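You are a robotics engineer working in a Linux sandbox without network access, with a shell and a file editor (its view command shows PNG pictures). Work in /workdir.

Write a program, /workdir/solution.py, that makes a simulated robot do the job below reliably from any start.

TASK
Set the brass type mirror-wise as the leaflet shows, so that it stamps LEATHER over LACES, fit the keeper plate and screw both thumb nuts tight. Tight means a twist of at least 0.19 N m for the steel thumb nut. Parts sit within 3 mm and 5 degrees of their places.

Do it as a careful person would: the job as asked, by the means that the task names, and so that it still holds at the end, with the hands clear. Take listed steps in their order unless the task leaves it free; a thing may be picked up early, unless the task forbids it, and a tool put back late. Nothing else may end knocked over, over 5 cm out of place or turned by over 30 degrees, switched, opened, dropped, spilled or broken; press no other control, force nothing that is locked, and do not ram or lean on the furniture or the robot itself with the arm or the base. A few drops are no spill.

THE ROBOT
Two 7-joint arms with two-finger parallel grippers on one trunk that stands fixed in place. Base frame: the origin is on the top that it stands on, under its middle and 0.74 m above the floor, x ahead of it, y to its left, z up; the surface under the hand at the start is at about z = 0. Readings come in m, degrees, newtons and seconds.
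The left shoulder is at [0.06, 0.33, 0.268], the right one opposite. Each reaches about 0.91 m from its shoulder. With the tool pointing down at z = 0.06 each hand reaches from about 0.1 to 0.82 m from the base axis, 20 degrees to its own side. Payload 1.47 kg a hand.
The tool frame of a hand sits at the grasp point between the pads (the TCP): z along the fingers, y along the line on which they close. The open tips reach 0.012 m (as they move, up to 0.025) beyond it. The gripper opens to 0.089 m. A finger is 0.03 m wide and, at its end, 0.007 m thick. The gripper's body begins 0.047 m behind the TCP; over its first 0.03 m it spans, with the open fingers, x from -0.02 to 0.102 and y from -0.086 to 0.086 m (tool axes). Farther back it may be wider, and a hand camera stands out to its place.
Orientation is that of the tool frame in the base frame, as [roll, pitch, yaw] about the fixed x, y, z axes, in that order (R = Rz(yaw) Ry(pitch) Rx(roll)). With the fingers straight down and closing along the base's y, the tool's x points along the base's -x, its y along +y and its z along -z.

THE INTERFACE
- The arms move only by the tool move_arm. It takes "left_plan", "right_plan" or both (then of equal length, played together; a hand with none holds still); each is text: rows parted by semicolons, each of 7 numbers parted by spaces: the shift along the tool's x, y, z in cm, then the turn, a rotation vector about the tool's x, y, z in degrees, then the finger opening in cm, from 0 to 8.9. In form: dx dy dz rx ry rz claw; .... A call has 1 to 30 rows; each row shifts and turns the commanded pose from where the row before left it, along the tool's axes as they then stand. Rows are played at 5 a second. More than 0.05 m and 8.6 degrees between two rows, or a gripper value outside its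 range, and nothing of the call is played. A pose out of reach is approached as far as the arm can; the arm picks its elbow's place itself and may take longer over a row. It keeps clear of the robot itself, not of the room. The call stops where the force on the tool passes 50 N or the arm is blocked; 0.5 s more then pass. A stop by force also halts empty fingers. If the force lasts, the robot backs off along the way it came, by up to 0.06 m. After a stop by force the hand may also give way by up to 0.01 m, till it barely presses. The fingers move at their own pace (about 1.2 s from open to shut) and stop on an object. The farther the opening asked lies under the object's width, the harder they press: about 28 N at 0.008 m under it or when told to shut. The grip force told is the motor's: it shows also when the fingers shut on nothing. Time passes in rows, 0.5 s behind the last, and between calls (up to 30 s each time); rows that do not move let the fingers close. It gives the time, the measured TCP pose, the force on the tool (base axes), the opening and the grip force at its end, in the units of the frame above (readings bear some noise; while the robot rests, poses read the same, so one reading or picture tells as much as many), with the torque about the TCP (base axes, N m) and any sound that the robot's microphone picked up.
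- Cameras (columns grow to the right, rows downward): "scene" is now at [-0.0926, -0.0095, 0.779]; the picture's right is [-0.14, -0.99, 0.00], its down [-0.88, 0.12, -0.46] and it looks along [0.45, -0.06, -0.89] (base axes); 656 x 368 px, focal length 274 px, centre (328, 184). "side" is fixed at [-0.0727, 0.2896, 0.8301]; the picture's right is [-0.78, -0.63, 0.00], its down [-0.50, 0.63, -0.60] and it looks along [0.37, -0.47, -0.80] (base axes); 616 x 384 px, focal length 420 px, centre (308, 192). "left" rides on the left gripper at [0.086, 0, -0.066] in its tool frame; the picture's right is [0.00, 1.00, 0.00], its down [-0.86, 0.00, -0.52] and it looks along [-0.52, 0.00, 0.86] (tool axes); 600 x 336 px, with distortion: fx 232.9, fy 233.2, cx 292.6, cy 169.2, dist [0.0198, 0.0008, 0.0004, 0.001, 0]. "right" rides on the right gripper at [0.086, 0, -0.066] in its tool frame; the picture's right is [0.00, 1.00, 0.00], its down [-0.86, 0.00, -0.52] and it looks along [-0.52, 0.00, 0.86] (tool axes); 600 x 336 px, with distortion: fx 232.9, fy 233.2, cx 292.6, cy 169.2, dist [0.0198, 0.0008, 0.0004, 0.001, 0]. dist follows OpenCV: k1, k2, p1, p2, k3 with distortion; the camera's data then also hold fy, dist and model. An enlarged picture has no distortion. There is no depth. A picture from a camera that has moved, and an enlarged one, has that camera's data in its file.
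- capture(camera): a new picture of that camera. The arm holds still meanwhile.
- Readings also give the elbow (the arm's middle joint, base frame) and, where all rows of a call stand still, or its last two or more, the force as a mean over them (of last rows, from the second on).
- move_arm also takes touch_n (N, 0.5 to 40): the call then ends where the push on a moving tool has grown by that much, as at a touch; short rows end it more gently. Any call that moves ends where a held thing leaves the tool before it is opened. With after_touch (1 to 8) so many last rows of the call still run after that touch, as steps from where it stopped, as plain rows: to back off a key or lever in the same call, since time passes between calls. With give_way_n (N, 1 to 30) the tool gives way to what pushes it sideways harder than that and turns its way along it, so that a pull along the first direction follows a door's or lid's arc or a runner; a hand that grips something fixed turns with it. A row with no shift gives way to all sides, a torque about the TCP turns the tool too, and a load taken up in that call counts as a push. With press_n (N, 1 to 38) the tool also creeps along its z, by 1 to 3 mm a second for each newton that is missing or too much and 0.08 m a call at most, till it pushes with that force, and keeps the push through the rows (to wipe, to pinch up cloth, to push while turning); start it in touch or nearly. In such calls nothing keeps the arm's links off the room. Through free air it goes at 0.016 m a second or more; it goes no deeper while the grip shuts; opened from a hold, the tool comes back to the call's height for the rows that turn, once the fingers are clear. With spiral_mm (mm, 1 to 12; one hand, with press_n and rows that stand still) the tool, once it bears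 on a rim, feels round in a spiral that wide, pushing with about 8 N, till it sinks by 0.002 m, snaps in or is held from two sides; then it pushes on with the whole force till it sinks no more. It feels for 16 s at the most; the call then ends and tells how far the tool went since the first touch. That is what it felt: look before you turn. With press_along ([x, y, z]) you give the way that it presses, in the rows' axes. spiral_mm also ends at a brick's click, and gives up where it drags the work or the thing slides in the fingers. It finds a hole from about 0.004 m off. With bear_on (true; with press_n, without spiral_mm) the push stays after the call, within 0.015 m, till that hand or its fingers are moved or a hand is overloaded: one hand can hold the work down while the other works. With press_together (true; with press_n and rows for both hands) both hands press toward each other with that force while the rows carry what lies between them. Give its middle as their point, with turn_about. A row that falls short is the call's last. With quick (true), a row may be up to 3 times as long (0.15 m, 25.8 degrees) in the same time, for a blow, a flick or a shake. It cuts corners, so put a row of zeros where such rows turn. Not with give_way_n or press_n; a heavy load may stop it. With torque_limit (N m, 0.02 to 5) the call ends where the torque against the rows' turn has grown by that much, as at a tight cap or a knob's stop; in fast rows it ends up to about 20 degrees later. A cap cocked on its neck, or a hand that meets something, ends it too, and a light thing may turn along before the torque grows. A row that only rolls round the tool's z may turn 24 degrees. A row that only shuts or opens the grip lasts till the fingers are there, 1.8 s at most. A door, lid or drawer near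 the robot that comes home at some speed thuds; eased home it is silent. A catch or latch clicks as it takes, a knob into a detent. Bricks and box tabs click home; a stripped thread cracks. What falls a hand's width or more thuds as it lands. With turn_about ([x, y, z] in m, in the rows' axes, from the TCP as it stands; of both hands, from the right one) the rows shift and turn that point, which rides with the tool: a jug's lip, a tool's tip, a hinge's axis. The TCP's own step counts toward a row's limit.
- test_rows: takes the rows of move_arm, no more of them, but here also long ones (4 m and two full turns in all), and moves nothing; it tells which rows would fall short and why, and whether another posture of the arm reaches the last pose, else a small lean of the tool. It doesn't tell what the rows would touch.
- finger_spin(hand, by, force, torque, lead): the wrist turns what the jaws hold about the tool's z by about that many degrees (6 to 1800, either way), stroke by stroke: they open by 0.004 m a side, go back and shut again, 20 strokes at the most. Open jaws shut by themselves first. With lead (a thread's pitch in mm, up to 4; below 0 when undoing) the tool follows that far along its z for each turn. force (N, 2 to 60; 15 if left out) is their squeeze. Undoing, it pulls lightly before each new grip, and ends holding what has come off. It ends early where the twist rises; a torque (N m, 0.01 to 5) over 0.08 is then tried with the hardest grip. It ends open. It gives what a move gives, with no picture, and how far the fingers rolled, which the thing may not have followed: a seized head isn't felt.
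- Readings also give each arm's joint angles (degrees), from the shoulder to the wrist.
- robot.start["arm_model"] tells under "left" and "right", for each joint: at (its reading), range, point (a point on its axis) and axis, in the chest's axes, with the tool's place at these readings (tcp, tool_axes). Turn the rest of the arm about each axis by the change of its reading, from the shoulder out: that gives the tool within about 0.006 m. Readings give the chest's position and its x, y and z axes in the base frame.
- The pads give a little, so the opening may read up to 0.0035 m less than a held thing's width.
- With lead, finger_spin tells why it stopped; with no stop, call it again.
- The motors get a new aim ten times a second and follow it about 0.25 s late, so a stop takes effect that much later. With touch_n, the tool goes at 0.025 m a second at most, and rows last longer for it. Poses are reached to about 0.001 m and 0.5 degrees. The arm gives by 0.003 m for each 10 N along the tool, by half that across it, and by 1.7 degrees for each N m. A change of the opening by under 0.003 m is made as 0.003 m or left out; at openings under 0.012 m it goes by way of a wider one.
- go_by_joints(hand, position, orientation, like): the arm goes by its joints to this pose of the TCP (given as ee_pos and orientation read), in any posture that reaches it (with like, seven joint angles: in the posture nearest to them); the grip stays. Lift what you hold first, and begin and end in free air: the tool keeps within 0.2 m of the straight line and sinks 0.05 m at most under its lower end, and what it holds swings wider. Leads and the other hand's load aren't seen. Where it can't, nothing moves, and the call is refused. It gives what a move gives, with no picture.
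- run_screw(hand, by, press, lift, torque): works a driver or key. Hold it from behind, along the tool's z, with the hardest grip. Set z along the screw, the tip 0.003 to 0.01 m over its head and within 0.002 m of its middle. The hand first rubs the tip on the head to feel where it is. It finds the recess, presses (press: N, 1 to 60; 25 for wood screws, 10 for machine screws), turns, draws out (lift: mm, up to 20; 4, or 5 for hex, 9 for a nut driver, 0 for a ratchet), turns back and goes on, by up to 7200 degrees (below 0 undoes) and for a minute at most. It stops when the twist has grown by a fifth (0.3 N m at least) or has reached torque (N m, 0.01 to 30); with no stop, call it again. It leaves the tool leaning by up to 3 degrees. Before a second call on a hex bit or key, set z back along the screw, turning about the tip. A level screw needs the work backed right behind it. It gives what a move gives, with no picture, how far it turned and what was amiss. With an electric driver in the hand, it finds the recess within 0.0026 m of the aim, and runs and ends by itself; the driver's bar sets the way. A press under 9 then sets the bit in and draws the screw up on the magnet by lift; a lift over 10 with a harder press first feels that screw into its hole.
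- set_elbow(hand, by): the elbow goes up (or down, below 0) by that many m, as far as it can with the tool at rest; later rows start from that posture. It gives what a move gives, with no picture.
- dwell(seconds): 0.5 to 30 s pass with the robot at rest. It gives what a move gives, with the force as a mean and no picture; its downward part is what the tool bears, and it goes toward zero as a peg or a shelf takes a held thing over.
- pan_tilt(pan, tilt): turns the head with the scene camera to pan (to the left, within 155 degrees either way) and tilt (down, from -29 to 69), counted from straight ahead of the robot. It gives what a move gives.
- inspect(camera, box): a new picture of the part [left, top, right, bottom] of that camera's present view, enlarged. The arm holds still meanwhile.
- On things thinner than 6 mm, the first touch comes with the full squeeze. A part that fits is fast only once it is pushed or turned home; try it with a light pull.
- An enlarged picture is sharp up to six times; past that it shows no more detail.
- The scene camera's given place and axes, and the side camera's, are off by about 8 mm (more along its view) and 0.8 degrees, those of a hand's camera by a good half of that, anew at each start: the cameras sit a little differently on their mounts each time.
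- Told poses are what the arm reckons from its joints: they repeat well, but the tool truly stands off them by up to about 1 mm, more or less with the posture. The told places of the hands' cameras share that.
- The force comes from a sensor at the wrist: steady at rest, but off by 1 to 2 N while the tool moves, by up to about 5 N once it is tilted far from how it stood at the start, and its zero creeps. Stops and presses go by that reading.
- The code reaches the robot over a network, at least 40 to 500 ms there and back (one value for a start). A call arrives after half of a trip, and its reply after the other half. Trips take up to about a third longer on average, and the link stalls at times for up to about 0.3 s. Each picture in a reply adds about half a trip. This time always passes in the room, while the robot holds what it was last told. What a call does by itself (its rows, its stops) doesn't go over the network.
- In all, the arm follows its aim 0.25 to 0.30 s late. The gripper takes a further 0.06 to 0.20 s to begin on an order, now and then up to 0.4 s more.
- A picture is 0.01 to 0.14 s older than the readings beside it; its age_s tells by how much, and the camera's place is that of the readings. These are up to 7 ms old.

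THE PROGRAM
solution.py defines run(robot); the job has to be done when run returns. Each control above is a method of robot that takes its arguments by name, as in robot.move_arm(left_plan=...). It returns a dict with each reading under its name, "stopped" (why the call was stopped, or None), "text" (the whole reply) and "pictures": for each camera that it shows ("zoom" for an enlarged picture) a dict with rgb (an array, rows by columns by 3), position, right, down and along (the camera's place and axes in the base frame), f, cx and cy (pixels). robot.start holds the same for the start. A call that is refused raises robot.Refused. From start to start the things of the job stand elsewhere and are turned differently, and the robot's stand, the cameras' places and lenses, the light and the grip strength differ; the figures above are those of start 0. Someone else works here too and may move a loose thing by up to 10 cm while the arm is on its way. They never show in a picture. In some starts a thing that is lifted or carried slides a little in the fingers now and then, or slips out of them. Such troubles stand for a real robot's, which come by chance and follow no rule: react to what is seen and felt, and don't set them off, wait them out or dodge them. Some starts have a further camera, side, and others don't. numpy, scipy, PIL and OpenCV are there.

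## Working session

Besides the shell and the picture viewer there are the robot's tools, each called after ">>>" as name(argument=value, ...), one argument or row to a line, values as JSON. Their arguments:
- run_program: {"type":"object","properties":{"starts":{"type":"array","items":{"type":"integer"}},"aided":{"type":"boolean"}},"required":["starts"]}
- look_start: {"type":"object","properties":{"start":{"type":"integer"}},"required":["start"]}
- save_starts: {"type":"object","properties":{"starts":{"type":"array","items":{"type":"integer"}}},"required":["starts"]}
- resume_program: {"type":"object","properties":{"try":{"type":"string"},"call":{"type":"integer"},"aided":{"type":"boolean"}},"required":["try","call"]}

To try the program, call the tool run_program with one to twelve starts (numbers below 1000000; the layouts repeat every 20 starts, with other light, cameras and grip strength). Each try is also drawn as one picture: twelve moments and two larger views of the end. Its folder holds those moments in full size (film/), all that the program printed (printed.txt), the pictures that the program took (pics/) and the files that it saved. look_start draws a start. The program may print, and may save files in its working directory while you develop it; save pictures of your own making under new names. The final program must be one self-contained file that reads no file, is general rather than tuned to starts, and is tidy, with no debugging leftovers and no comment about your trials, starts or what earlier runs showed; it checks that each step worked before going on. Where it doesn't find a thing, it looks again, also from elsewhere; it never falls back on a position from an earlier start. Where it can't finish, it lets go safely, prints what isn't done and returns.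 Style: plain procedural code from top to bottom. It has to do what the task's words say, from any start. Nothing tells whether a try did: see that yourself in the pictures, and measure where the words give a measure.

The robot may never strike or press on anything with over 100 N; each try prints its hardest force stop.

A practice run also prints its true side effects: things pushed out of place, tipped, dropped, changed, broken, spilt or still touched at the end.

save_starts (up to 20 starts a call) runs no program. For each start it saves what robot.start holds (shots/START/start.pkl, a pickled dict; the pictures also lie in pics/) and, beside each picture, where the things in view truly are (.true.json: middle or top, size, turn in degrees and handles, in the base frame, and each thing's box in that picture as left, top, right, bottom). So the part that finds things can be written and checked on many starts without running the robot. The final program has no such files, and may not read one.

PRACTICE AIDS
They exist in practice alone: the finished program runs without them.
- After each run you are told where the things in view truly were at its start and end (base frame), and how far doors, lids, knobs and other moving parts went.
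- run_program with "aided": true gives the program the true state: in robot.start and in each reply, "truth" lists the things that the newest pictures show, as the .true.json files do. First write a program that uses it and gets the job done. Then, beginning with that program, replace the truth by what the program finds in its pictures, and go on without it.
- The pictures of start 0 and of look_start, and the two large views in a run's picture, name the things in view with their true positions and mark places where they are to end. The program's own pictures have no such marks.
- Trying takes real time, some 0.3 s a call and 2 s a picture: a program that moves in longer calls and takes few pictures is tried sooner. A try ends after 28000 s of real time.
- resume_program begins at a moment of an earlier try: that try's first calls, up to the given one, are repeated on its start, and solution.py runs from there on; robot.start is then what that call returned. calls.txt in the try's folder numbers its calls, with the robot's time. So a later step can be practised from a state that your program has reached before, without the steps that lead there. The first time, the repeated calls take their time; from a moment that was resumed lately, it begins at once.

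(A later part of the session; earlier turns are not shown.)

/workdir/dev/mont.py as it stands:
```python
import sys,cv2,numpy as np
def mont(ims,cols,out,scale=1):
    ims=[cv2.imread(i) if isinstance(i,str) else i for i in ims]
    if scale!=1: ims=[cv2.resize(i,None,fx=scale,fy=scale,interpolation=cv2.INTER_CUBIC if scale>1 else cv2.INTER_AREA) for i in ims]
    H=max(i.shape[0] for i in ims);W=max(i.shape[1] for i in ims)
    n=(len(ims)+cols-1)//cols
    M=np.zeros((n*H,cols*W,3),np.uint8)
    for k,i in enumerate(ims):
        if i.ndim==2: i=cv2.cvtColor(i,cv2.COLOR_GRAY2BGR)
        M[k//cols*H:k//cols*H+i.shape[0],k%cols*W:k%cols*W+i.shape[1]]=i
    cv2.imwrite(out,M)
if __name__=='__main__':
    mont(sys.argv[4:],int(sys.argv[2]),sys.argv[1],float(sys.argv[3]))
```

>>> run_program(
  starts=[0],
)

```text
start 0: the program ran to its end; ended at 57 s after 53 calls; force stops 0; side effects: none; picture: runs/004_start0/film.png
truly, at the start (base frame, m): type holder middle [0.339, -0.035, 0.029], turned -90.0 degrees; letter l block middle [0.475, -0.017, 0.011], turned -85.0 degrees; letter e block middle [0.354, 0.164, 0.026], turned 150.0 degrees; letter a block middle [0.263, -0.234, 0.026], turned 61.0 degrees; letter t block middle [0.214, 0.131, 0.026], turned -136.0 degrees; letter h block middle [0.456, -0.093, 0.012], turned -15.0 degrees; letter e block middle [0.459, 0.088, 0.012], turned -25.0 degrees; letter r block middle [0.357, -0.196, 0.026], turned 64.0 degrees; letter l block middle [0.215, 0.247, 0.026], turned 60.0 degrees; letter a block middle [0.328, -0.241, 0.026], turned -13.0 degrees; letter c block middle [0.46, 0.151, 0.012], turned 28.0 degrees; letter e block middle [0.304, -0.286, 0.026], turned -170.0 degrees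; letter s block middle [0.443, 0.046, 0.026], turned 72.0 degrees; blue keeper plate middle [0.2, -0.035, 0.024], turned -90.0 degrees; steel thumb nut middle [0.266, 0.224, 0.019], turned -47.0 degrees; steel thumb nut middle [0.361, -0.305, 0.019], turned -8.0 degrees
truly, at the end (base frame, m): type holder middle [0.339, -0.035, 0.029], turned -90.0 degrees; letter l block middle [0.475, -0.017, 0.011], turned -85.0 degrees; letter e block middle [0.354, 0.164, 0.026], turned 150.0 degrees; letter a block middle [0.263, -0.234, 0.026], turned 61.0 degrees; letter t block middle [0.214, 0.131, 0.026], turned -136.0 degrees; letter h block middle [0.456, -0.093, 0.012], turned -15.0 degrees; letter e block middle [0.459, 0.088, 0.012], turned -25.0 degrees; letter r block middle [0.357, -0.196, 0.026], turned 64.0 degrees; letter l block middle [0.215, 0.247, 0.026], turned 60.0 degrees; letter a block middle [0.328, -0.241, 0.026], turned -13.0 degrees; letter c block middle [0.46, 0.151, 0.012], turned 28.0 degrees; letter e block middle [0.304, -0.286, 0.026], turned -170.0 degrees; letter s block middle [0.443, 0.046, 0.026], turned 72.0 degrees; blue keeper plate middle [0.2, -0.035, 0.024], turned -90.0 degrees; steel thumb nut middle [0.266, 0.224, 0.019], turned -47.0 degrees; steel thumb nut middle [0.361, -0.305, 0.019], turned -8.0 degrees
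-0.27  0.2   0.1 ] F [-0.2, -0.1, 0.3] w 0.0888 None []
right t 15.2 err [0.4 0.6 0.2] rot [-0.2 -0.   0.2] F [0.2, -0.1, -0.2] w 0.0888 None []
right t 16.4 err [0.6 0.3 0.5] rot [-0.1  0.1  0. ] F [0.3, -0.3, -0.1] w 0.0888 None []
tcp [0.36  0.156 0.297]
['t: 19.3', 'left hand out of reach, approached as far as the arm can: row 11 (row 11: joint 2, 7 at its end (1 is at the shoulder); short by 0.01 m and 8.0 degrees)', "left joints allow a turn about the tool's z of: [0.0, -360.0]"]
left t 19.3 err [ 0.1 32.3  1.3] rot [-10.08  10.18 -19.39] F [0.6, -0.5, 0.7] w 0.0888 None []
right t 20.3 err [0.4 0.6 0.6] rot [-0.1 -0.   0. ] F [0.0, -0.1, 0.0] w 0.0888 None []
right t 21.3 err [0.4 0.6 0.6] rot [-0.1 -0.   0. ] F [0.0, 0.0, 0.1] w 0.0888 None []
right t 23.3 err [0.4 0.6 0.6] rot [-0.1 -0.   0. ] F [-0.1, 0.0, -0.2] w 0.05 None []
right t 24.3 err [0.4 0.6 0.6] rot [-0.1 -0.   0. ] F [0.0, -0.3, 0.0] w 0.05 None []
right t 26.3 err [0.4 0.6 0.5] rot [-0.1 -0.   0. ] F [0.2, -0.3, 0.0] w 0.02 None []
right t 27.3 err [0.4 0.6 0.5] rot [-0.1 -0.   0. ] F [0.1, -0.2, 0.0] w 0.02 None []
right t 29.3 err [0.4 0.6 0.5] rot [-0.1 -0.   0. ] F [0.1, -0.3, -0.1] w 0.0 None []
right t 30.2 err [0.4 0.6 0.5] rot [-0.1 -0.   0. ] F [0.1, -0.1, -0.1] w 0.0 None []
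right t 34.2 err [0.6 0.1 0.8] rot [-0.2 -0.4 -0. ] F [-0.1, -0.3, -0.1] w 0.0 None []
right t 35.2 err [0.3 0.2 0.7] rot [-0.1 -0.3  0.1] F [0.0, -0.3, -0.1] w 0.0 None []
right t 36.2 err [0.3 0.2 0.6] rot [-0.1 -0.3  0.1] F [0.1, -0.2, -0.2] w 0.0 None []
right t 38.0 err [0.3 0.2 0.6] rot [-0.1 -0.3  0.1] F [0.0, -0.3, -0.2] w 0.02 None []
right t 39.0 err [0.3 0.2 0.6] rot [-0.1 -0.3  0.1] F [0.2, -0.3, -0.2] w 0.02 None []
right t 40.8 err [0.3 0.2 0.5] rot [-0.1 -0.3  0.1] F [-0.1, -0.1, -0.3] w 0.0348 None []
right t 41.8 err [0.3 0.2 0.5] rot [-0.1 -0.3  0.1] F [-0.2, -0.1, -0.3] w 0.0348 None []
right t 43.6 err [0.3 0.2 0.5] rot [-0.1 -0.3  0.1] F [0.0, -0.3, -0.1] w 0.05 None []
right t 44.6 err [0.3 0.2 0.5] rot [-0.1 -0.3  0.1] F [0.0, -0.1, 0.0] w 0.05 None []
right t 46.6 err [0.3 0.2 0.5] rot [-0.1 -0.3  0.1] F [-0.1, -0.3, -0.2] w 0.07 None []
right t 47.6 err [0.3 0.2 0.5] rot [-0.1 -0.3  0.1] F [0.1, -0.3, 0.0] w 0.07 None []
right t 49.4 err [0.4 0.2 0.4] rot [-0.1 -0.3  0.1] F [0.1, -0.1, -0.2] w 0.0888 None []
right t 50.4 err [0.4 0.2 0.4] rot [-0.1 -0.2  0.1] F [0.0, -0.1, -0.2] w 0.0888 None []
right t 56.6 err [0.8 0.7 0.4] rot [0.2 0.1 0.4] F [0.0, 0.2, -0.3] w 0.02 None []
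```

```bash
cd /workdir; head -c 3500 runs/004_start0/printed.txt; P=runs/004_start0/pics; ls $P | grep png | tr '\n' ' '; ls $P | grep zoom.png | sed -n '1,6p;9,11p;15,16p' | sed "s#^#$P/#" | xargs python3 dev/mont.py tmp/a.png 3 1
```

```text
TEST {'stopped': None, 'text': 'right hand would fall short: row 1 (row 1: joint 4 at its end (1 is at the shoulder); short by 0.033 m and 4.0 degrees; another posture of the arm reaches the last pose)', 'right hand would fall short': 'row 1 (row 1: joint 4 at its end (1 is at the shoulder); short by 0.033 m and 4.0 degrees; another posture of the arm reaches the last pose)'}
TEST {'stopped': None, 'text': 'every row is in reach', 'every row is in reach': ''}
TEST {'stopped': None, 'text': 'right hand would fall short: row 2 (row 2: joint 2, 7 at its end (1 is at the shoulder); short by 0.141 m and 89.0 degrees; another posture of the arm reaches the last pose)', 'right hand would fall short': 'row 2 (row 2: joint 2, 7 at its end (1 is at the shoulder); short by 0.141 m and 89.0 degrees; another posture of the arm reaches the last pose)'}
TEST {'stopped': None, 'text': 'every row is in reach', 'every row is in reach': ''}
left t 2.9 err [ 0.4  0.2 -0.8] rot [ 0.2 -0.  -0.1] F [0.1, -0.2, 0.0] w 0.0888 None []
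tcp [ 0.336 -0.238  0.09 ]
['t: 5.4', 'right hand out of reach, approached as far as the arm can: row 8 (row 8: joint 2, 7 at its end (1 is at the shoulder); short by 0.028 m and 8.0 degrees)', "right joints allow a turn about the tool's z of: [360.0, 0.0]"]
right t 5.4 err [  1.1 -14.8  56.9] rot [ 3.99  6.79 13.31] F [0.3, 0.4, 0.7] w 0.0888 None []
tcp [ 0.347 -0.216  0.102]
right t 7.2 err [-0.1 -1.3 -0.6] rot [0.35 0.4  0.19] F [0.0, 0.1, 0.5] w 0.0888 None []
tcp [ 0.303 -0.16   0.118]
['t: 8.6', 'right hand out of reach, approached as far as the arm can: row 1 (row 1: joint 2, 7 at its end (1 is at the shoulder); short by 0.012 m and 5.0 degrees)', "right joints allow a turn about the tool's z of: [350.0, 0.0]"]
right t 8.6 err [ 40.6 -51.7 -14.3] rot [ 8.47  9.28 22.62] F [0.2, 0.2, 0.6] w 0.0888 None []
tcp [ 0.25  -0.162  0.146]
['t: 10.0', 'right hand out of reach, approached as far as the arm can: row 1 (row 1: joint 2, 7 at its end (1 is at the shoulder); short by 0.017 m and 5.0 degrees)', "right joints allow a turn about the tool's z of: [350.0, 0.0]"]
right t 10.0 err [ 84.9 -44.  -38. ] rot [ 8.04  9.   21.28] F [0.2, 0.0, 0.4] w 0.0888 None []
tcp [ 0.455 -0.072  0.123]
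right t 12.2 err [0.3 1.  0.3] rot [-0.27  0.2   0.1 ] F [-0.2, -0.1, 0.3] w 0.0888 None []
right t 15.2 err [0.4 0.6 0.2] rot [-0.2 -0.   0.2] F [0.2, -0.1, -0.2] w 0.0888 None []
right t 16.4 err [0.6 0.3 0.5] rot [-0.1  0.1  0. ] F [0.3, -0.3, -0.1] w 0.0888 None []
tcp [0.36  0.156 0.297]
['t: 19.3', 'left hand out of reach, approached as far as the arm can: row 11 (row 11: joint 2, 7 at its end (1 is at the shoulder); short by 0.01 m and 8.0 degrees)', "left joints allow a turn about the tool's z of: [0.0, -360.0]"]
left t 19.3 err [ 0.1 32.3  1.3] rot [-10.08  10.18 -19.39] F [0.6, -0.5, 0.7] w 0.0888 None []
right t 20.3 err [0.4 0.6 0.6] rot [-0.1 -0.   0. ] F [0.0, -0.1, 0.0] w 0.0888 None []
right t 21.3 err [0.4 0.6 0.6] rot [-0.1 -0.   0. ] F [0.0, 0.0, 0.1] w 0.0888 None []
right t 23.3 err [0.4 0.6 0.6] rot [-0.1 -0.   0. ] F [-0.1, 0.0, -0.2] w 0.05 None []
right t 24.3 err [0.4 0.6 0.6] rot [-0.1 -0.   0. ] F [0.0, -0.3, 0.0] w 0.05 None []
right t 26.3 err [0.4 0.6 0.5] rot [-0.1 -0.   0. ] F [0.2, -0.3, 0.0] w 0.02 None []
right t 27.3 err [0.4 0.6 0.5] rot [-0.1 -0.   0. ] F [0.1, -0.2, 0.0] w 0.02 None []
right t 29.3 err [0.4 0.6 0.5] rot [-0.1 -0.   0. ] F [0.1, -0.3, -0.1] w 0.0 None []
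right t 30.2 err [0.4 0.6 0.5] rot [-0.000_left.png 000_right.png 000_scene.png 000_side.png 008_zoom.png 010_zoom.png 012_zoom.png 014_zoom.png 017_zoom.png 024_zoom.png 027_zoom.png 031_zoom.png 035_zoom.png 036_left.png 041_zoom.png 044_zoom.png 048_zoom.png 051_zoom.png 055_zoom.png 058_zoom.png 059_left.png 062_zoom.png 
```

View /workdir/tmp/a.png

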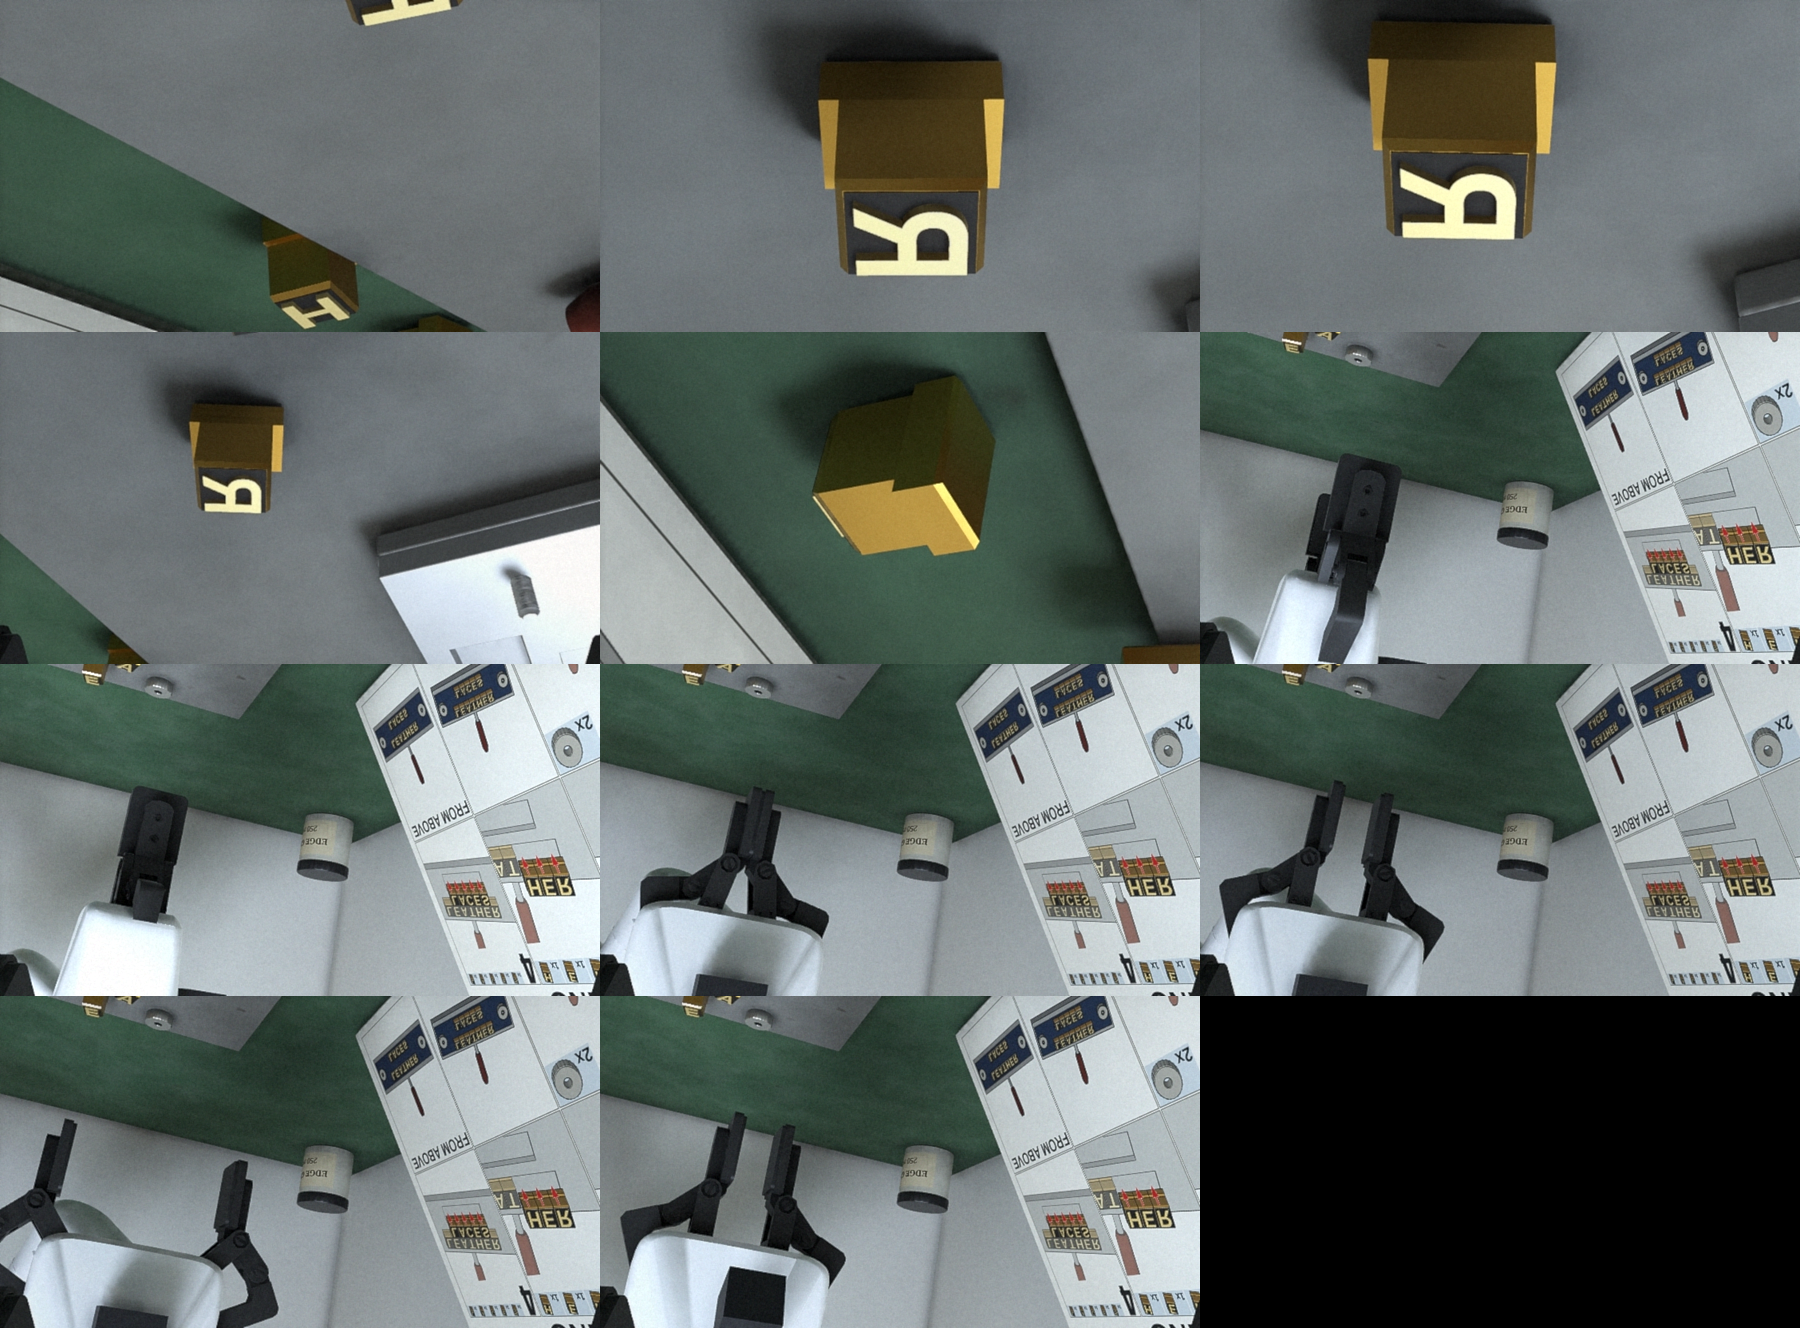

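```bash
cd /workdir
cat > dev/base.py <<'EOF'
import numpy as np, cv2, pickle
from scipy.spatial.transform import Rotation as Rot
def rot(rpy): return Rot.from_euler('xyz', rpy, degrees=True).as_matrix()
def down(yaw=0, tilt=0):
    return Rot.from_euler('z', yaw, degrees=True).as_matrix() @ np.diag([-1.,1,-1]) @ Rot.from_euler('y', tilt, degrees=True).as_matrix()
class S: pass
LOG=[]
def init(robot):
    S.robot=robot; S.r=robot.start
    S.cmd={h:(np.array(S.r[h+'_ee_pos']),0.,0.) for h in ('left','right')}
    S.grip={h:min(8.9,S.r[h+'_grip_width']*100) for h in ('left','right')}
def go(h,p,yaw,tilt=0,g=None,still=0,**kw):
    if g is None: g=S.grip[h]
    p0,y0,t0=S.cmd[h]; p=np.array(p,float)
    n=int(max(1,np.ceil(np.linalg.norm(p-p0)/0.04),np.ceil(np.hypot(yaw-y0,tilt-t0)/8)))
    rs=[];Rc=down(y0,t0)
    for i in range(1,n+1):
        Rn=down(y0+(yaw-y0)*i/n,t0+(tilt-t0)*i/n)
        rs.append(' '.join(f'{v:.4f}' for v in [*(Rc.T@(p-p0)/n*100),*Rot.from_matrix(Rc.T@Rn).as_rotvec(degrees=True),g])); Rc=Rn
    rs+=[f'0 0 0 0 0 0 {g}']*still
    for i in range(0,len(rs),30):
        S.r=S.robot.move_arm(**{h+'_plan':';'.join(rs[i:i+30])},**kw)
        LOG.append(('move',h,{k:v for k,v in S.r.items() if k!='pictures'},(p,yaw,tilt)))
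        if 'out of reach' in S.r['text'] or (S.r['stopped'] and not kw): raise RuntimeError(S.r['text'])
    S.cmd[h]=(p,yaw,tilt); S.grip[h]=g
    return S.r
CAM=np.array([0.086,0,-0.066])
def camat(h,c,yaw,tilt,g=None,still=1):
    go(h,np.array(c)-down(yaw,tilt)@CAM,yaw,tilt,g,still)
def project(pic,P):
    d=np.asarray(P,float)-pic['position']
    z=d@pic['along']
    return np.stack([pic['cx']+pic['f']*(d@pic['right'])/z,pic['cy']+pic.get('fy',pic['f'])*(d@pic['down'])/z],-1)
def shot(h,tag,box=None):
    r=S.robot.inspect(camera=h,box=box) if box else S.robot.capture(camera=h)
    pic=r['pictures']['zoom' if box else h]
    LOG.append(('pic',h,tag,pic,{k:v for k,v in S.r.items() if k!='pictures'},list(r)))
    return pic
EOF
cat dev/base.py > solution.py; cat >> solution.py <<'EOF'
def run(robot):
    init(robot)
    T=robot.start['truth']; T=T['things'] if isinstance(T,dict) else T
    H=np.array([t for t in T if t['name']=='type holder'][0]['centre'])-[0.036,0,0]
    try:
        go('left',[0.28,0.42,0.3],90); go('right',[0.28,-0.42,0.3],-90)
        shot('scene','scene')
        for h,s in (('right',-1),('left',1)):
            camat(h,[0.33,s*0.2,0.42],s*90,31); shot(h,'survey')
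            camat(h,[0.33,s*0.0,0.42],s*180,31); shot(h,'survey')
            for yaw,tilt,z in ((180,31,0.23),(90,31,0.25),(90,10,0.2),(270,10,0.2),(180,10,0.2),(0,15,0.2),(0,45,0.2)):
                camat(h,[H[0],H[1],z],s*yaw,tilt)
                v=169-233*np.tan(np.radians(31-tilt)); v=min(max(v,110),226)
                shot(h,'cal',[97,int(v-110),489,int(v+110)])
            go(h,[H[0],H[1]+s*0.0,0.1],s*90,0)
            for g in (8.9,5,1.8):
                go(h,[H[0],H[1],0.1],s*90,0,g,1); shot(h,'finger',[143,168,443,336])
            go(h,[H[0],H[1]+s*0.07,0.075],s*90,0,1.8,1)
            shot(h,'finger',[243,230,343,286])
            go(h,[H[0],H[1]+s*0.07,0.06],s*90,0,1.8,1)
            p=np.array([H[0],H[1]+s*0.07,0.05])
            r=go(h,p,s*90,0,1.8,touch_n=2)
            print(r['stopped'],r[h+'_ee_pos'],r[h+'_contact_force'])
            S.cmd[h]=(np.array(r[h+'_ee_pos']),s*90,0)
            go(h,[H[0],H[1]+s*0.07,0.15],s*90,0,8.9)
            go(h,[0.28,s*0.42,0.3],s*90)
    finally:
        pickle.dump((LOG,T),open('log.pkl','wb'))
EOF
```

```text
(no output)
```

>>> run_program(
  starts=[0,1,3,10],
  aided=true,
)

```text
start 0: the program ran to its end; ended at 110 s after 65 calls; force stops 0; side effects: none; picture: runs/005_start0/film.png
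truly, at the start (base frame, m): type holder middle [0.339, -0.035, 0.029], turned -90.0 degrees; letter l block middle [0.475, -0.017, 0.011], turned -85.0 degrees; letter e block middle [0.354, 0.164, 0.026], turned 150.0 degrees; letter a block middle [0.263, -0.234, 0.026], turned 61.0 degrees; letter t block middle [0.214, 0.131, 0.026], turned -136.0 degrees; letter h block middle [0.456, -0.093, 0.012], turned -15.0 degrees; letter e block middle [0.459, 0.088, 0.012], turned -25.0 degrees; letter r block middle [0.357, -0.196, 0.026], turned 64.0 degrees; letter l block middle [0.215, 0.247, 0.026], turned 60.0 degrees; letter a block middle [0.328, -0.241, 0.026], turned -13.0 degrees; letter c block middle [0.46, 0.151, 0.012], turned 28.0 degrees; letter e block middle [0.304, -0.286, 0.026], turned -170.0 degrees; letter s block middle [0.443, 0.046, 0.026], turned 72.0 degrees; blue keeper plate middle [0.2, -0.035, 0.024], turned -90.0 degrees; steel thumb nut middle [0.266, 0.224, 0.019], turned -47.0 degrees; steel thumb nut middle [0.361, -0.305, 0.019], turned -8.0 degrees
truly, at the end (base frame, m): type holder middle [0.339, -0.035, 0.029], turned -90.0 degrees; letter l block middle [0.475, -0.017, 0.011], turned -85.0 degrees; letter e block middle [0.354, 0.164, 0.026], turned 150.0 degrees; letter a block middle [0.263, -0.234, 0.026], turned 61.0 degrees; letter t block middle [0.214, 0.131, 0.026], turned -136.0 degrees; letter h block middle [0.456, -0.093, 0.012], turned -15.0 degrees; letter e block middle [0.459, 0.088, 0.012], turned -25.0 degrees; letter r block middle [0.357, -0.196, 0.026], turned 64.0 degrees; letter l block middle [0.215, 0.247, 0.026], turned 60.0 degrees; letter a block middle [0.328, -0.241, 0.026], turned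 -13.0 degrees; letter c block middle [0.46, 0.151, 0.012], turned 28.0 degrees; letter e block middle [0.304, -0.286, 0.026], turned -170.0 degrees; letter s block middle [0.443, 0.046, 0.026], turned 72.0 degrees; blue keeper plate middle [0.2, -0.035, 0.024], turned -90.0 degrees; steel thumb nut middle [0.266, 0.224, 0.019], turned -47.0 degrees; steel thumb nut middle [0.361, -0.305, 0.019], turned -8.0 degrees
stopped in row 1 (right hand): the force on the tool changed by as much as was asked; the commanded pose now lies on the row's line, as far along as the tool got [0.3033, -0.1047, 0.0557] [-0.1, -0.1, 0.5]
stopped in row 1 (left hand): the force on the tool changed by as much as was asked; the commanded pose now lies on the row's line, as far along as the tool got [0.3035, 0.0331, 0.0559] [-0.2, -0.4, 0.6]

start 1: the program ran to its end; ended at 119 s after 65 calls; force stops 0; side effects: none; picture: runs/005_start1/film.png
truly, at the start (base frame, m): type holder middle [0.339, 0.065, 0.029], turned -90.0 degrees; letter l block middle [0.363, -0.134, 0.026], turned 82.0 degrees; letter e block middle [0.441, 0.21, 0.026], turned 95.0 degrees; letter a block middle [0.22, -0.064, 0.026], turned 179.0 degrees; letter t block middle [0.285, 0.329, 0.026], turned -145.0 degrees; letter h block middle [0.488, 0.027, 0.012], turned -89.0 degrees; letter e block middle [0.468, 0.108, 0.008], turned -51.0 degrees; letter r block middle [0.462, -0.105, 0.012], turned 40.0 degrees; letter l block middle [0.277, 0.232, 0.026], turned -170.0 degrees; letter a block middle [0.477, -0.062, 0.011], turned 85.0 degrees; letter c block middle [0.395, -0.096, 0.026], turned -59.0 degrees; letter e block middle [0.361, -0.22, 0.026], turned 58.0 degrees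; letter s block middle [0.442, 0.245, 0.026], turned 70.0 degrees; blue keeper plate middle [0.2, 0.065, 0.024], turned -90.0 degrees; steel thumb nut middle [0.204, 0.289, 0.019], turned -149.0 degrees; steel thumb nut middle [0.452, -0.159, 0.013], turned 116.0 degrees
truly, at the end (base frame, m): type holder middle [0.339, 0.065, 0.029], turned -90.0 degrees; letter l block middle [0.363, -0.134, 0.026], turned 82.0 degrees; letter e block middle [0.441, 0.21, 0.026], turned 95.0 degrees; letter a block middle [0.22, -0.064, 0.026], turned 179.0 degrees; letter t block middle [0.285, 0.329, 0.026], turned -145.0 degrees; letter h block middle [0.488, 0.027, 0.012], turned -89.0 degrees; letter e block middle [0.468, 0.108, 0.008], turned -51.0 degrees; letter r block middle [0.462, -0.105, 0.012], turned 40.0 degrees; letter l block middle [0.277, 0.232, 0.026], turned -170.0 degrees; letter a block middle [0.477, -0.062, 0.011], turned 85.0 degrees; letter c block middle [0.395, -0.096, 0.026], turned -59.0 degrees; letter e block middle [0.361, -0.22, 0.026], turned 58.0 degrees; letter s block middle [0.442, 0.245, 0.026], turned 70.0 degrees; blue keeper plate middle [0.2, 0.065, 0.024], turned -90.0 degrees; steel thumb nut middle [0.204, 0.289, 0.019], turned -149.0 degrees; steel thumb nut middle [0.452, -0.159, 0.013], turned 116.0 degrees
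stopped in row 1 (right hand): the force on the tool changed by as much as was asked; the commanded pose now lies on the row's line, as far along as the tool got [0.3026, -0.0049, 0.0555] [0.1, 0.0, 0.5]
stopped in row 1 (left hand): the force on the tool changed by as much as was asked; the commanded pose now lies on the row's line, as far along as the tool got [0.3018, 0.1337, 0.0553] [-0.4, -0.2, 1.5]

start 3: the program ran to its end; ended at 117 s after 65 calls; force stops 0; side effects: none; picture: runs/005_start3/film.png
truly, at the start (base frame, m): type holder middle [0.389, 0.015, 0.029], turned -90.0 degrees; letter l block middle [0.514, 0.062, 0.012], turned -164.0 degrees; letter e block middle [0.526, 0.164, 0.011], turned -108.0 degrees; letter a block middle [0.406, -0.234, 0.026], turned -90.0 degrees; letter t block middle [0.292, 0.171, 0.026], turned -113.0 degrees; letter h block middle [0.52, -0.017, 0.008], turned 131.0 degrees; letter e block middle [0.39, 0.23, 0.026], turned -90.0 degrees; letter r block middle [0.49, -0.073, 0.026], turned -173.0 degrees; letter l block middle [0.325, 0.328, 0.012], turned -117.0 degrees; letter a block middle [0.363, -0.165, 0.026], turned 14.0 degrees; letter c block middle [0.512, 0.207, 0.012], turned 57.0 degrees; letter e block middle [0.45, -0.245, 0.026], turned 107.0 degrees; letter s block middle [0.409, 0.149, 0.026], turned 163.0 degrees; blue keeper plate middle [0.25, 0.015, 0.024], turned -90.0 degrees; steel thumb nut middle [0.372, 0.323, 0.012], turned -58.0 degrees; steel thumb nut middle [0.313, -0.153, 0.019], turned 128.0 degrees
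truly, at the end (base frame, m): type holder middle [0.389, 0.015, 0.029], turned -90.0 degrees; letter l block middle [0.514, 0.062, 0.012], turned -164.0 degrees; letter e block middle [0.526, 0.164, 0.011], turned -108.0 degrees; letter a block middle [0.406, -0.234, 0.026], turned -90.0 degrees; letter t block middle [0.292, 0.171, 0.026], turned -113.0 degrees; letter h block middle [0.52, -0.017, 0.008], turned 131.0 degrees; letter e block middle [0.39, 0.23, 0.026], turned -90.0 degrees; letter r block middle [0.49, -0.073, 0.026], turned -173.0 degrees; letter l block middle [0.325, 0.328, 0.012], turned -117.0 degrees; letter a block middle [0.363, -0.165, 0.026], turned 14.0 degrees; letter c block middle [0.512, 0.207, 0.012], turned 57.0 degrees; letter e block middle [0.45, -0.245, 0.026], turned 107.0 degrees; letter s block middle [0.409, 0.149, 0.026], turned 163.0 degrees; blue keeper plate middle [0.25, 0.015, 0.024], turned -90.0 degrees; steel thumb nut middle [0.372, 0.323, 0.012], turned -58.0 degrees; steel thumb nut middle [0.313, -0.153, 0.019], turned 128.0 degrees
stopped in row 1 (right hand): the force on the tool changed by as much as was asked; the commanded pose now lies on the row's line, as far along as the tool got [0.3528, -0.0552, 0.0551] [-0.3, -0.2, 1.0]
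stopped in row 1 (left hand): the force on the tool changed by as much as was asked; the commanded pose now lies on the row's line, as far along as the tool got [0.3514, 0.0832, 0.0553] [0.2, 0.4, 1.0]

start 10: the program ran to its end; ended at 116 s after 65 calls; force stops 0; side effects: none; picture: runs/005_start10/film.png
truly, at the start (base frame, m): type holder middle [0.386, -0.028, 0.029], turned -89.0 degrees; letter l block middle [0.389, -0.188, 0.026], turned -89.0 degrees; letter e block middle [0.515, 0.102, 0.011], turned 94.0 degrees; letter a block middle [0.448, -0.323, 0.026], turned 41.0 degrees; letter t block middle [0.36, 0.158, 0.026], turned 58.0 degrees; letter h block middle [0.386, 0.104, 0.026], turned -36.0 degrees; letter e block middle [0.516, 0.163, 0.008], turned -12.0 degrees; letter r block middle [0.491, -0.145, 0.026], turned -68.0 degrees; letter l block middle [0.258, 0.211, 0.026], turned -80.0 degrees; letter a block middle [0.516, -0.079, 0.008], turned -157.0 degrees; letter c block middle [0.511, -0.029, 0.008], turned 162.0 degrees; letter e block middle [0.292, -0.203, 0.026], turned 155.0 degrees; letter s block middle [0.406, 0.18, 0.026], turned 65.0 degrees; blue keeper plate middle [0.247, -0.029, 0.024], turned -89.0 degrees; steel thumb nut middle [0.267, 0.173, 0.019], turned -10.0 degrees; steel thumb nut middle [0.368, -0.296, 0.019], turned -114.0 degrees
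truly, at the end (base frame, m): type holder middle [0.386, -0.028, 0.029], turned -89.0 degrees; letter l block middle [0.389, -0.188, 0.026], turned -89.0 degrees; letter e block middle [0.515, 0.102, 0.011], turned 94.0 degrees; letter a block middle [0.448, -0.323, 0.026], turned 41.0 degrees; letter t block middle [0.36, 0.158, 0.026], turned 58.0 degrees; letter h block middle [0.386, 0.104, 0.026], turned -36.0 degrees; letter e block middle [0.516, 0.163, 0.008], turned -12.0 degrees; letter r block middle [0.491, -0.145, 0.026], turned -68.0 degrees; letter l block middle [0.258, 0.211, 0.026], turned -80.0 degrees; letter a block middle [0.516, -0.079, 0.008], turned -157.0 degrees; letter c block middle [0.511, -0.029, 0.008], turned 162.0 degrees; letter e block middle [0.292, -0.203, 0.026], turned 155.0 degrees; letter s block middle [0.406, 0.18, 0.026], turned 65.0 degrees; blue keeper plate middle [0.247, -0.029, 0.024], turned -89.0 degrees; steel thumb nut middle [0.267, 0.173, 0.019], turned -10.0 degrees; steel thumb nut middle [0.368, -0.296, 0.019], turned -114.0 degrees
stopped in row 1 (right hand): the force on the tool changed by as much as was asked; the commanded pose now lies on the row's line, as far along as the tool got [0.3502, -0.0974, 0.0558] [-0.1, -0.1, 1.1]
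stopped in row 1 (left hand): the force on the tool changed by as much as was asked; the commanded pose now lies on the row's line, as far along as the tool got [0.3488, 0.0414, 0.0554] [-0.5, 0.2, 0.9]
```

```bash
cd /workdir; ls runs runs/*start10
```

```text
runs:
002_start0
003_start0
004_start0
005_start0
005_start1
005_start10
005_start3

runs/005_start10:
calls.txt
film
film.png
log.pkl
pics
printed.txt
solution.py
```

```bash
cd /workdir; python3 - <<'EOF'
import pickle,sys,numpy as np
sys.path.insert(0,'dev')
from mont import mont
L,T=pickle.load(open('runs/005_start10/log.pkl','rb'))
P=[l for l in L if l[0]=='pic']
print(P[1][5],P[3][5])
mont([P[i][3]['rgb'][...,::-1] for i in (0,1,2,14,3,5,7,9,10,11,12,13)],3,'tmp/a.png',0.85)
for l in L:
    if l[0]=='move' and l[1]=='right':
        p,y,t=l[3]; print(p.round(2),y,t,l[2]['right_joint angles'],l[2]['right_elbow'])
EOF
```

```text
['stopped', 'text', 'taken', 'truth', 'pictures'] ['stopped', 'text', '1.52 times; it has an f, cx and cy of its own', 'truth', 'pictures']
[ 0.28 -0.42  0.3 ] -90 0 [22.0, -57.6, -26.7, 142.8, -22.4, 91.6, -83.8] [-0.1371, -0.4349, 0.465]
[ 0.33 -0.24  0.32] -90 31 [36.3, -50.2, -29.7, 143.4, 7.8, 74.9, -77.0] [-0.082, -0.467, 0.4911]
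[ 0.29 -0.    0.32] -180 31 [-1.3, -50.9, 53.3, 134.1, 19.2, 59.2, 40.5] [-0.147, -0.2829, 0.4768]
[ 0.31 -0.03  0.13] -180 31 [-9.8, -39.8, 77.7, 155.8, 26.3, 23.5, 45.5] [-0.108, -0.249, 0.5002]
[ 0.35 -0.07  0.15] -90 31 [64.1, -19.4, -30.8, 155.2, 35.2, 28.4, -86.4] [0.06, -0.391, 0.559]
[ 0.35 -0.1   0.12] -90 10 [51.6, -13.3, -16.9, 152.0, 7.3, 35.1, -60.7] [0.0608, -0.3541, 0.565]
[0.35 0.05 0.12] -270 10 [45.3, 14.7, 10.1, 116.2, -9.9, 57.9, 151.2] [0.141, -0.2348, 0.538]
[ 0.28 -0.03  0.12] -180 10 [46.0, -12.1, 12.0, 151.1, -10.5, 35.8, 66.1] [0.0438, -0.331, 0.5649]
[ 0.42 -0.03  0.11] 0 15 [53.1, 17.3, -17.9, 114.2, 15.7, 62.5, -153.3] [0.154, -0.2319, 0.5328]
[ 0.36 -0.03  0.09] 0 45 [44.9, 33.4, -14.9, 98.8, 28.2, 91.1, -161.2] [0.214, -0.196, 0.485]
[ 0.35 -0.03  0.1 ] -90 0 [61.3, 2.3, -15.0, 137.8, 0.9, 40.0, -44.3] [0.102, -0.2821, 0.5591]
[ 0.35 -0.03  0.1 ] -90 0 [61.3, 2.2, -15.0, 137.9, 0.9, 40.0, -44.4] [0.102, -0.2821, 0.5591]
[ 0.35 -0.03  0.1 ] -90 0 [61.2, 2.4, -15.1, 137.7, 1.0, 40.0, -44.5] [0.102, -0.2821, 0.5591]
[ 0.35 -0.03  0.1 ] -90 0 [61.2, 2.4, -15.1, 137.7, 1.0, 40.0, -44.5] [0.102, -0.2821, 0.5591]
[ 0.35 -0.1   0.08] -90 0 [56.7, -2.3, -18.0, 148.5, -1.2, 33.8, -50.2] [0.0941, -0.3071, 0.5631]
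[ 0.35 -0.1   0.06] -90 0 [56.6, 0.3, -17.9, 148.9, 0.2, 31.0, -51.4] [0.1021, -0.296, 0.5611]
[ 0.35 -0.1   0.05] -90 0 [56.5, 1.0, -17.7, 148.9, 0.6, 30.1, -51.7] [0.1039, -0.2931, 0.56]
[ 0.35 -0.1   0.15] -90 0 [54.9, -13.1, -16.0, 144.0, -4.9, 48.8, -47.4] [0.062, -0.352, 0.5652]
[ 0.28 -0.42  0.3 ] -90 0 [31.1, -62.1, -30.7, 142.2, -27.0, 95.5, -77.2] [-0.1299, -0.4758, 0.4451]
```

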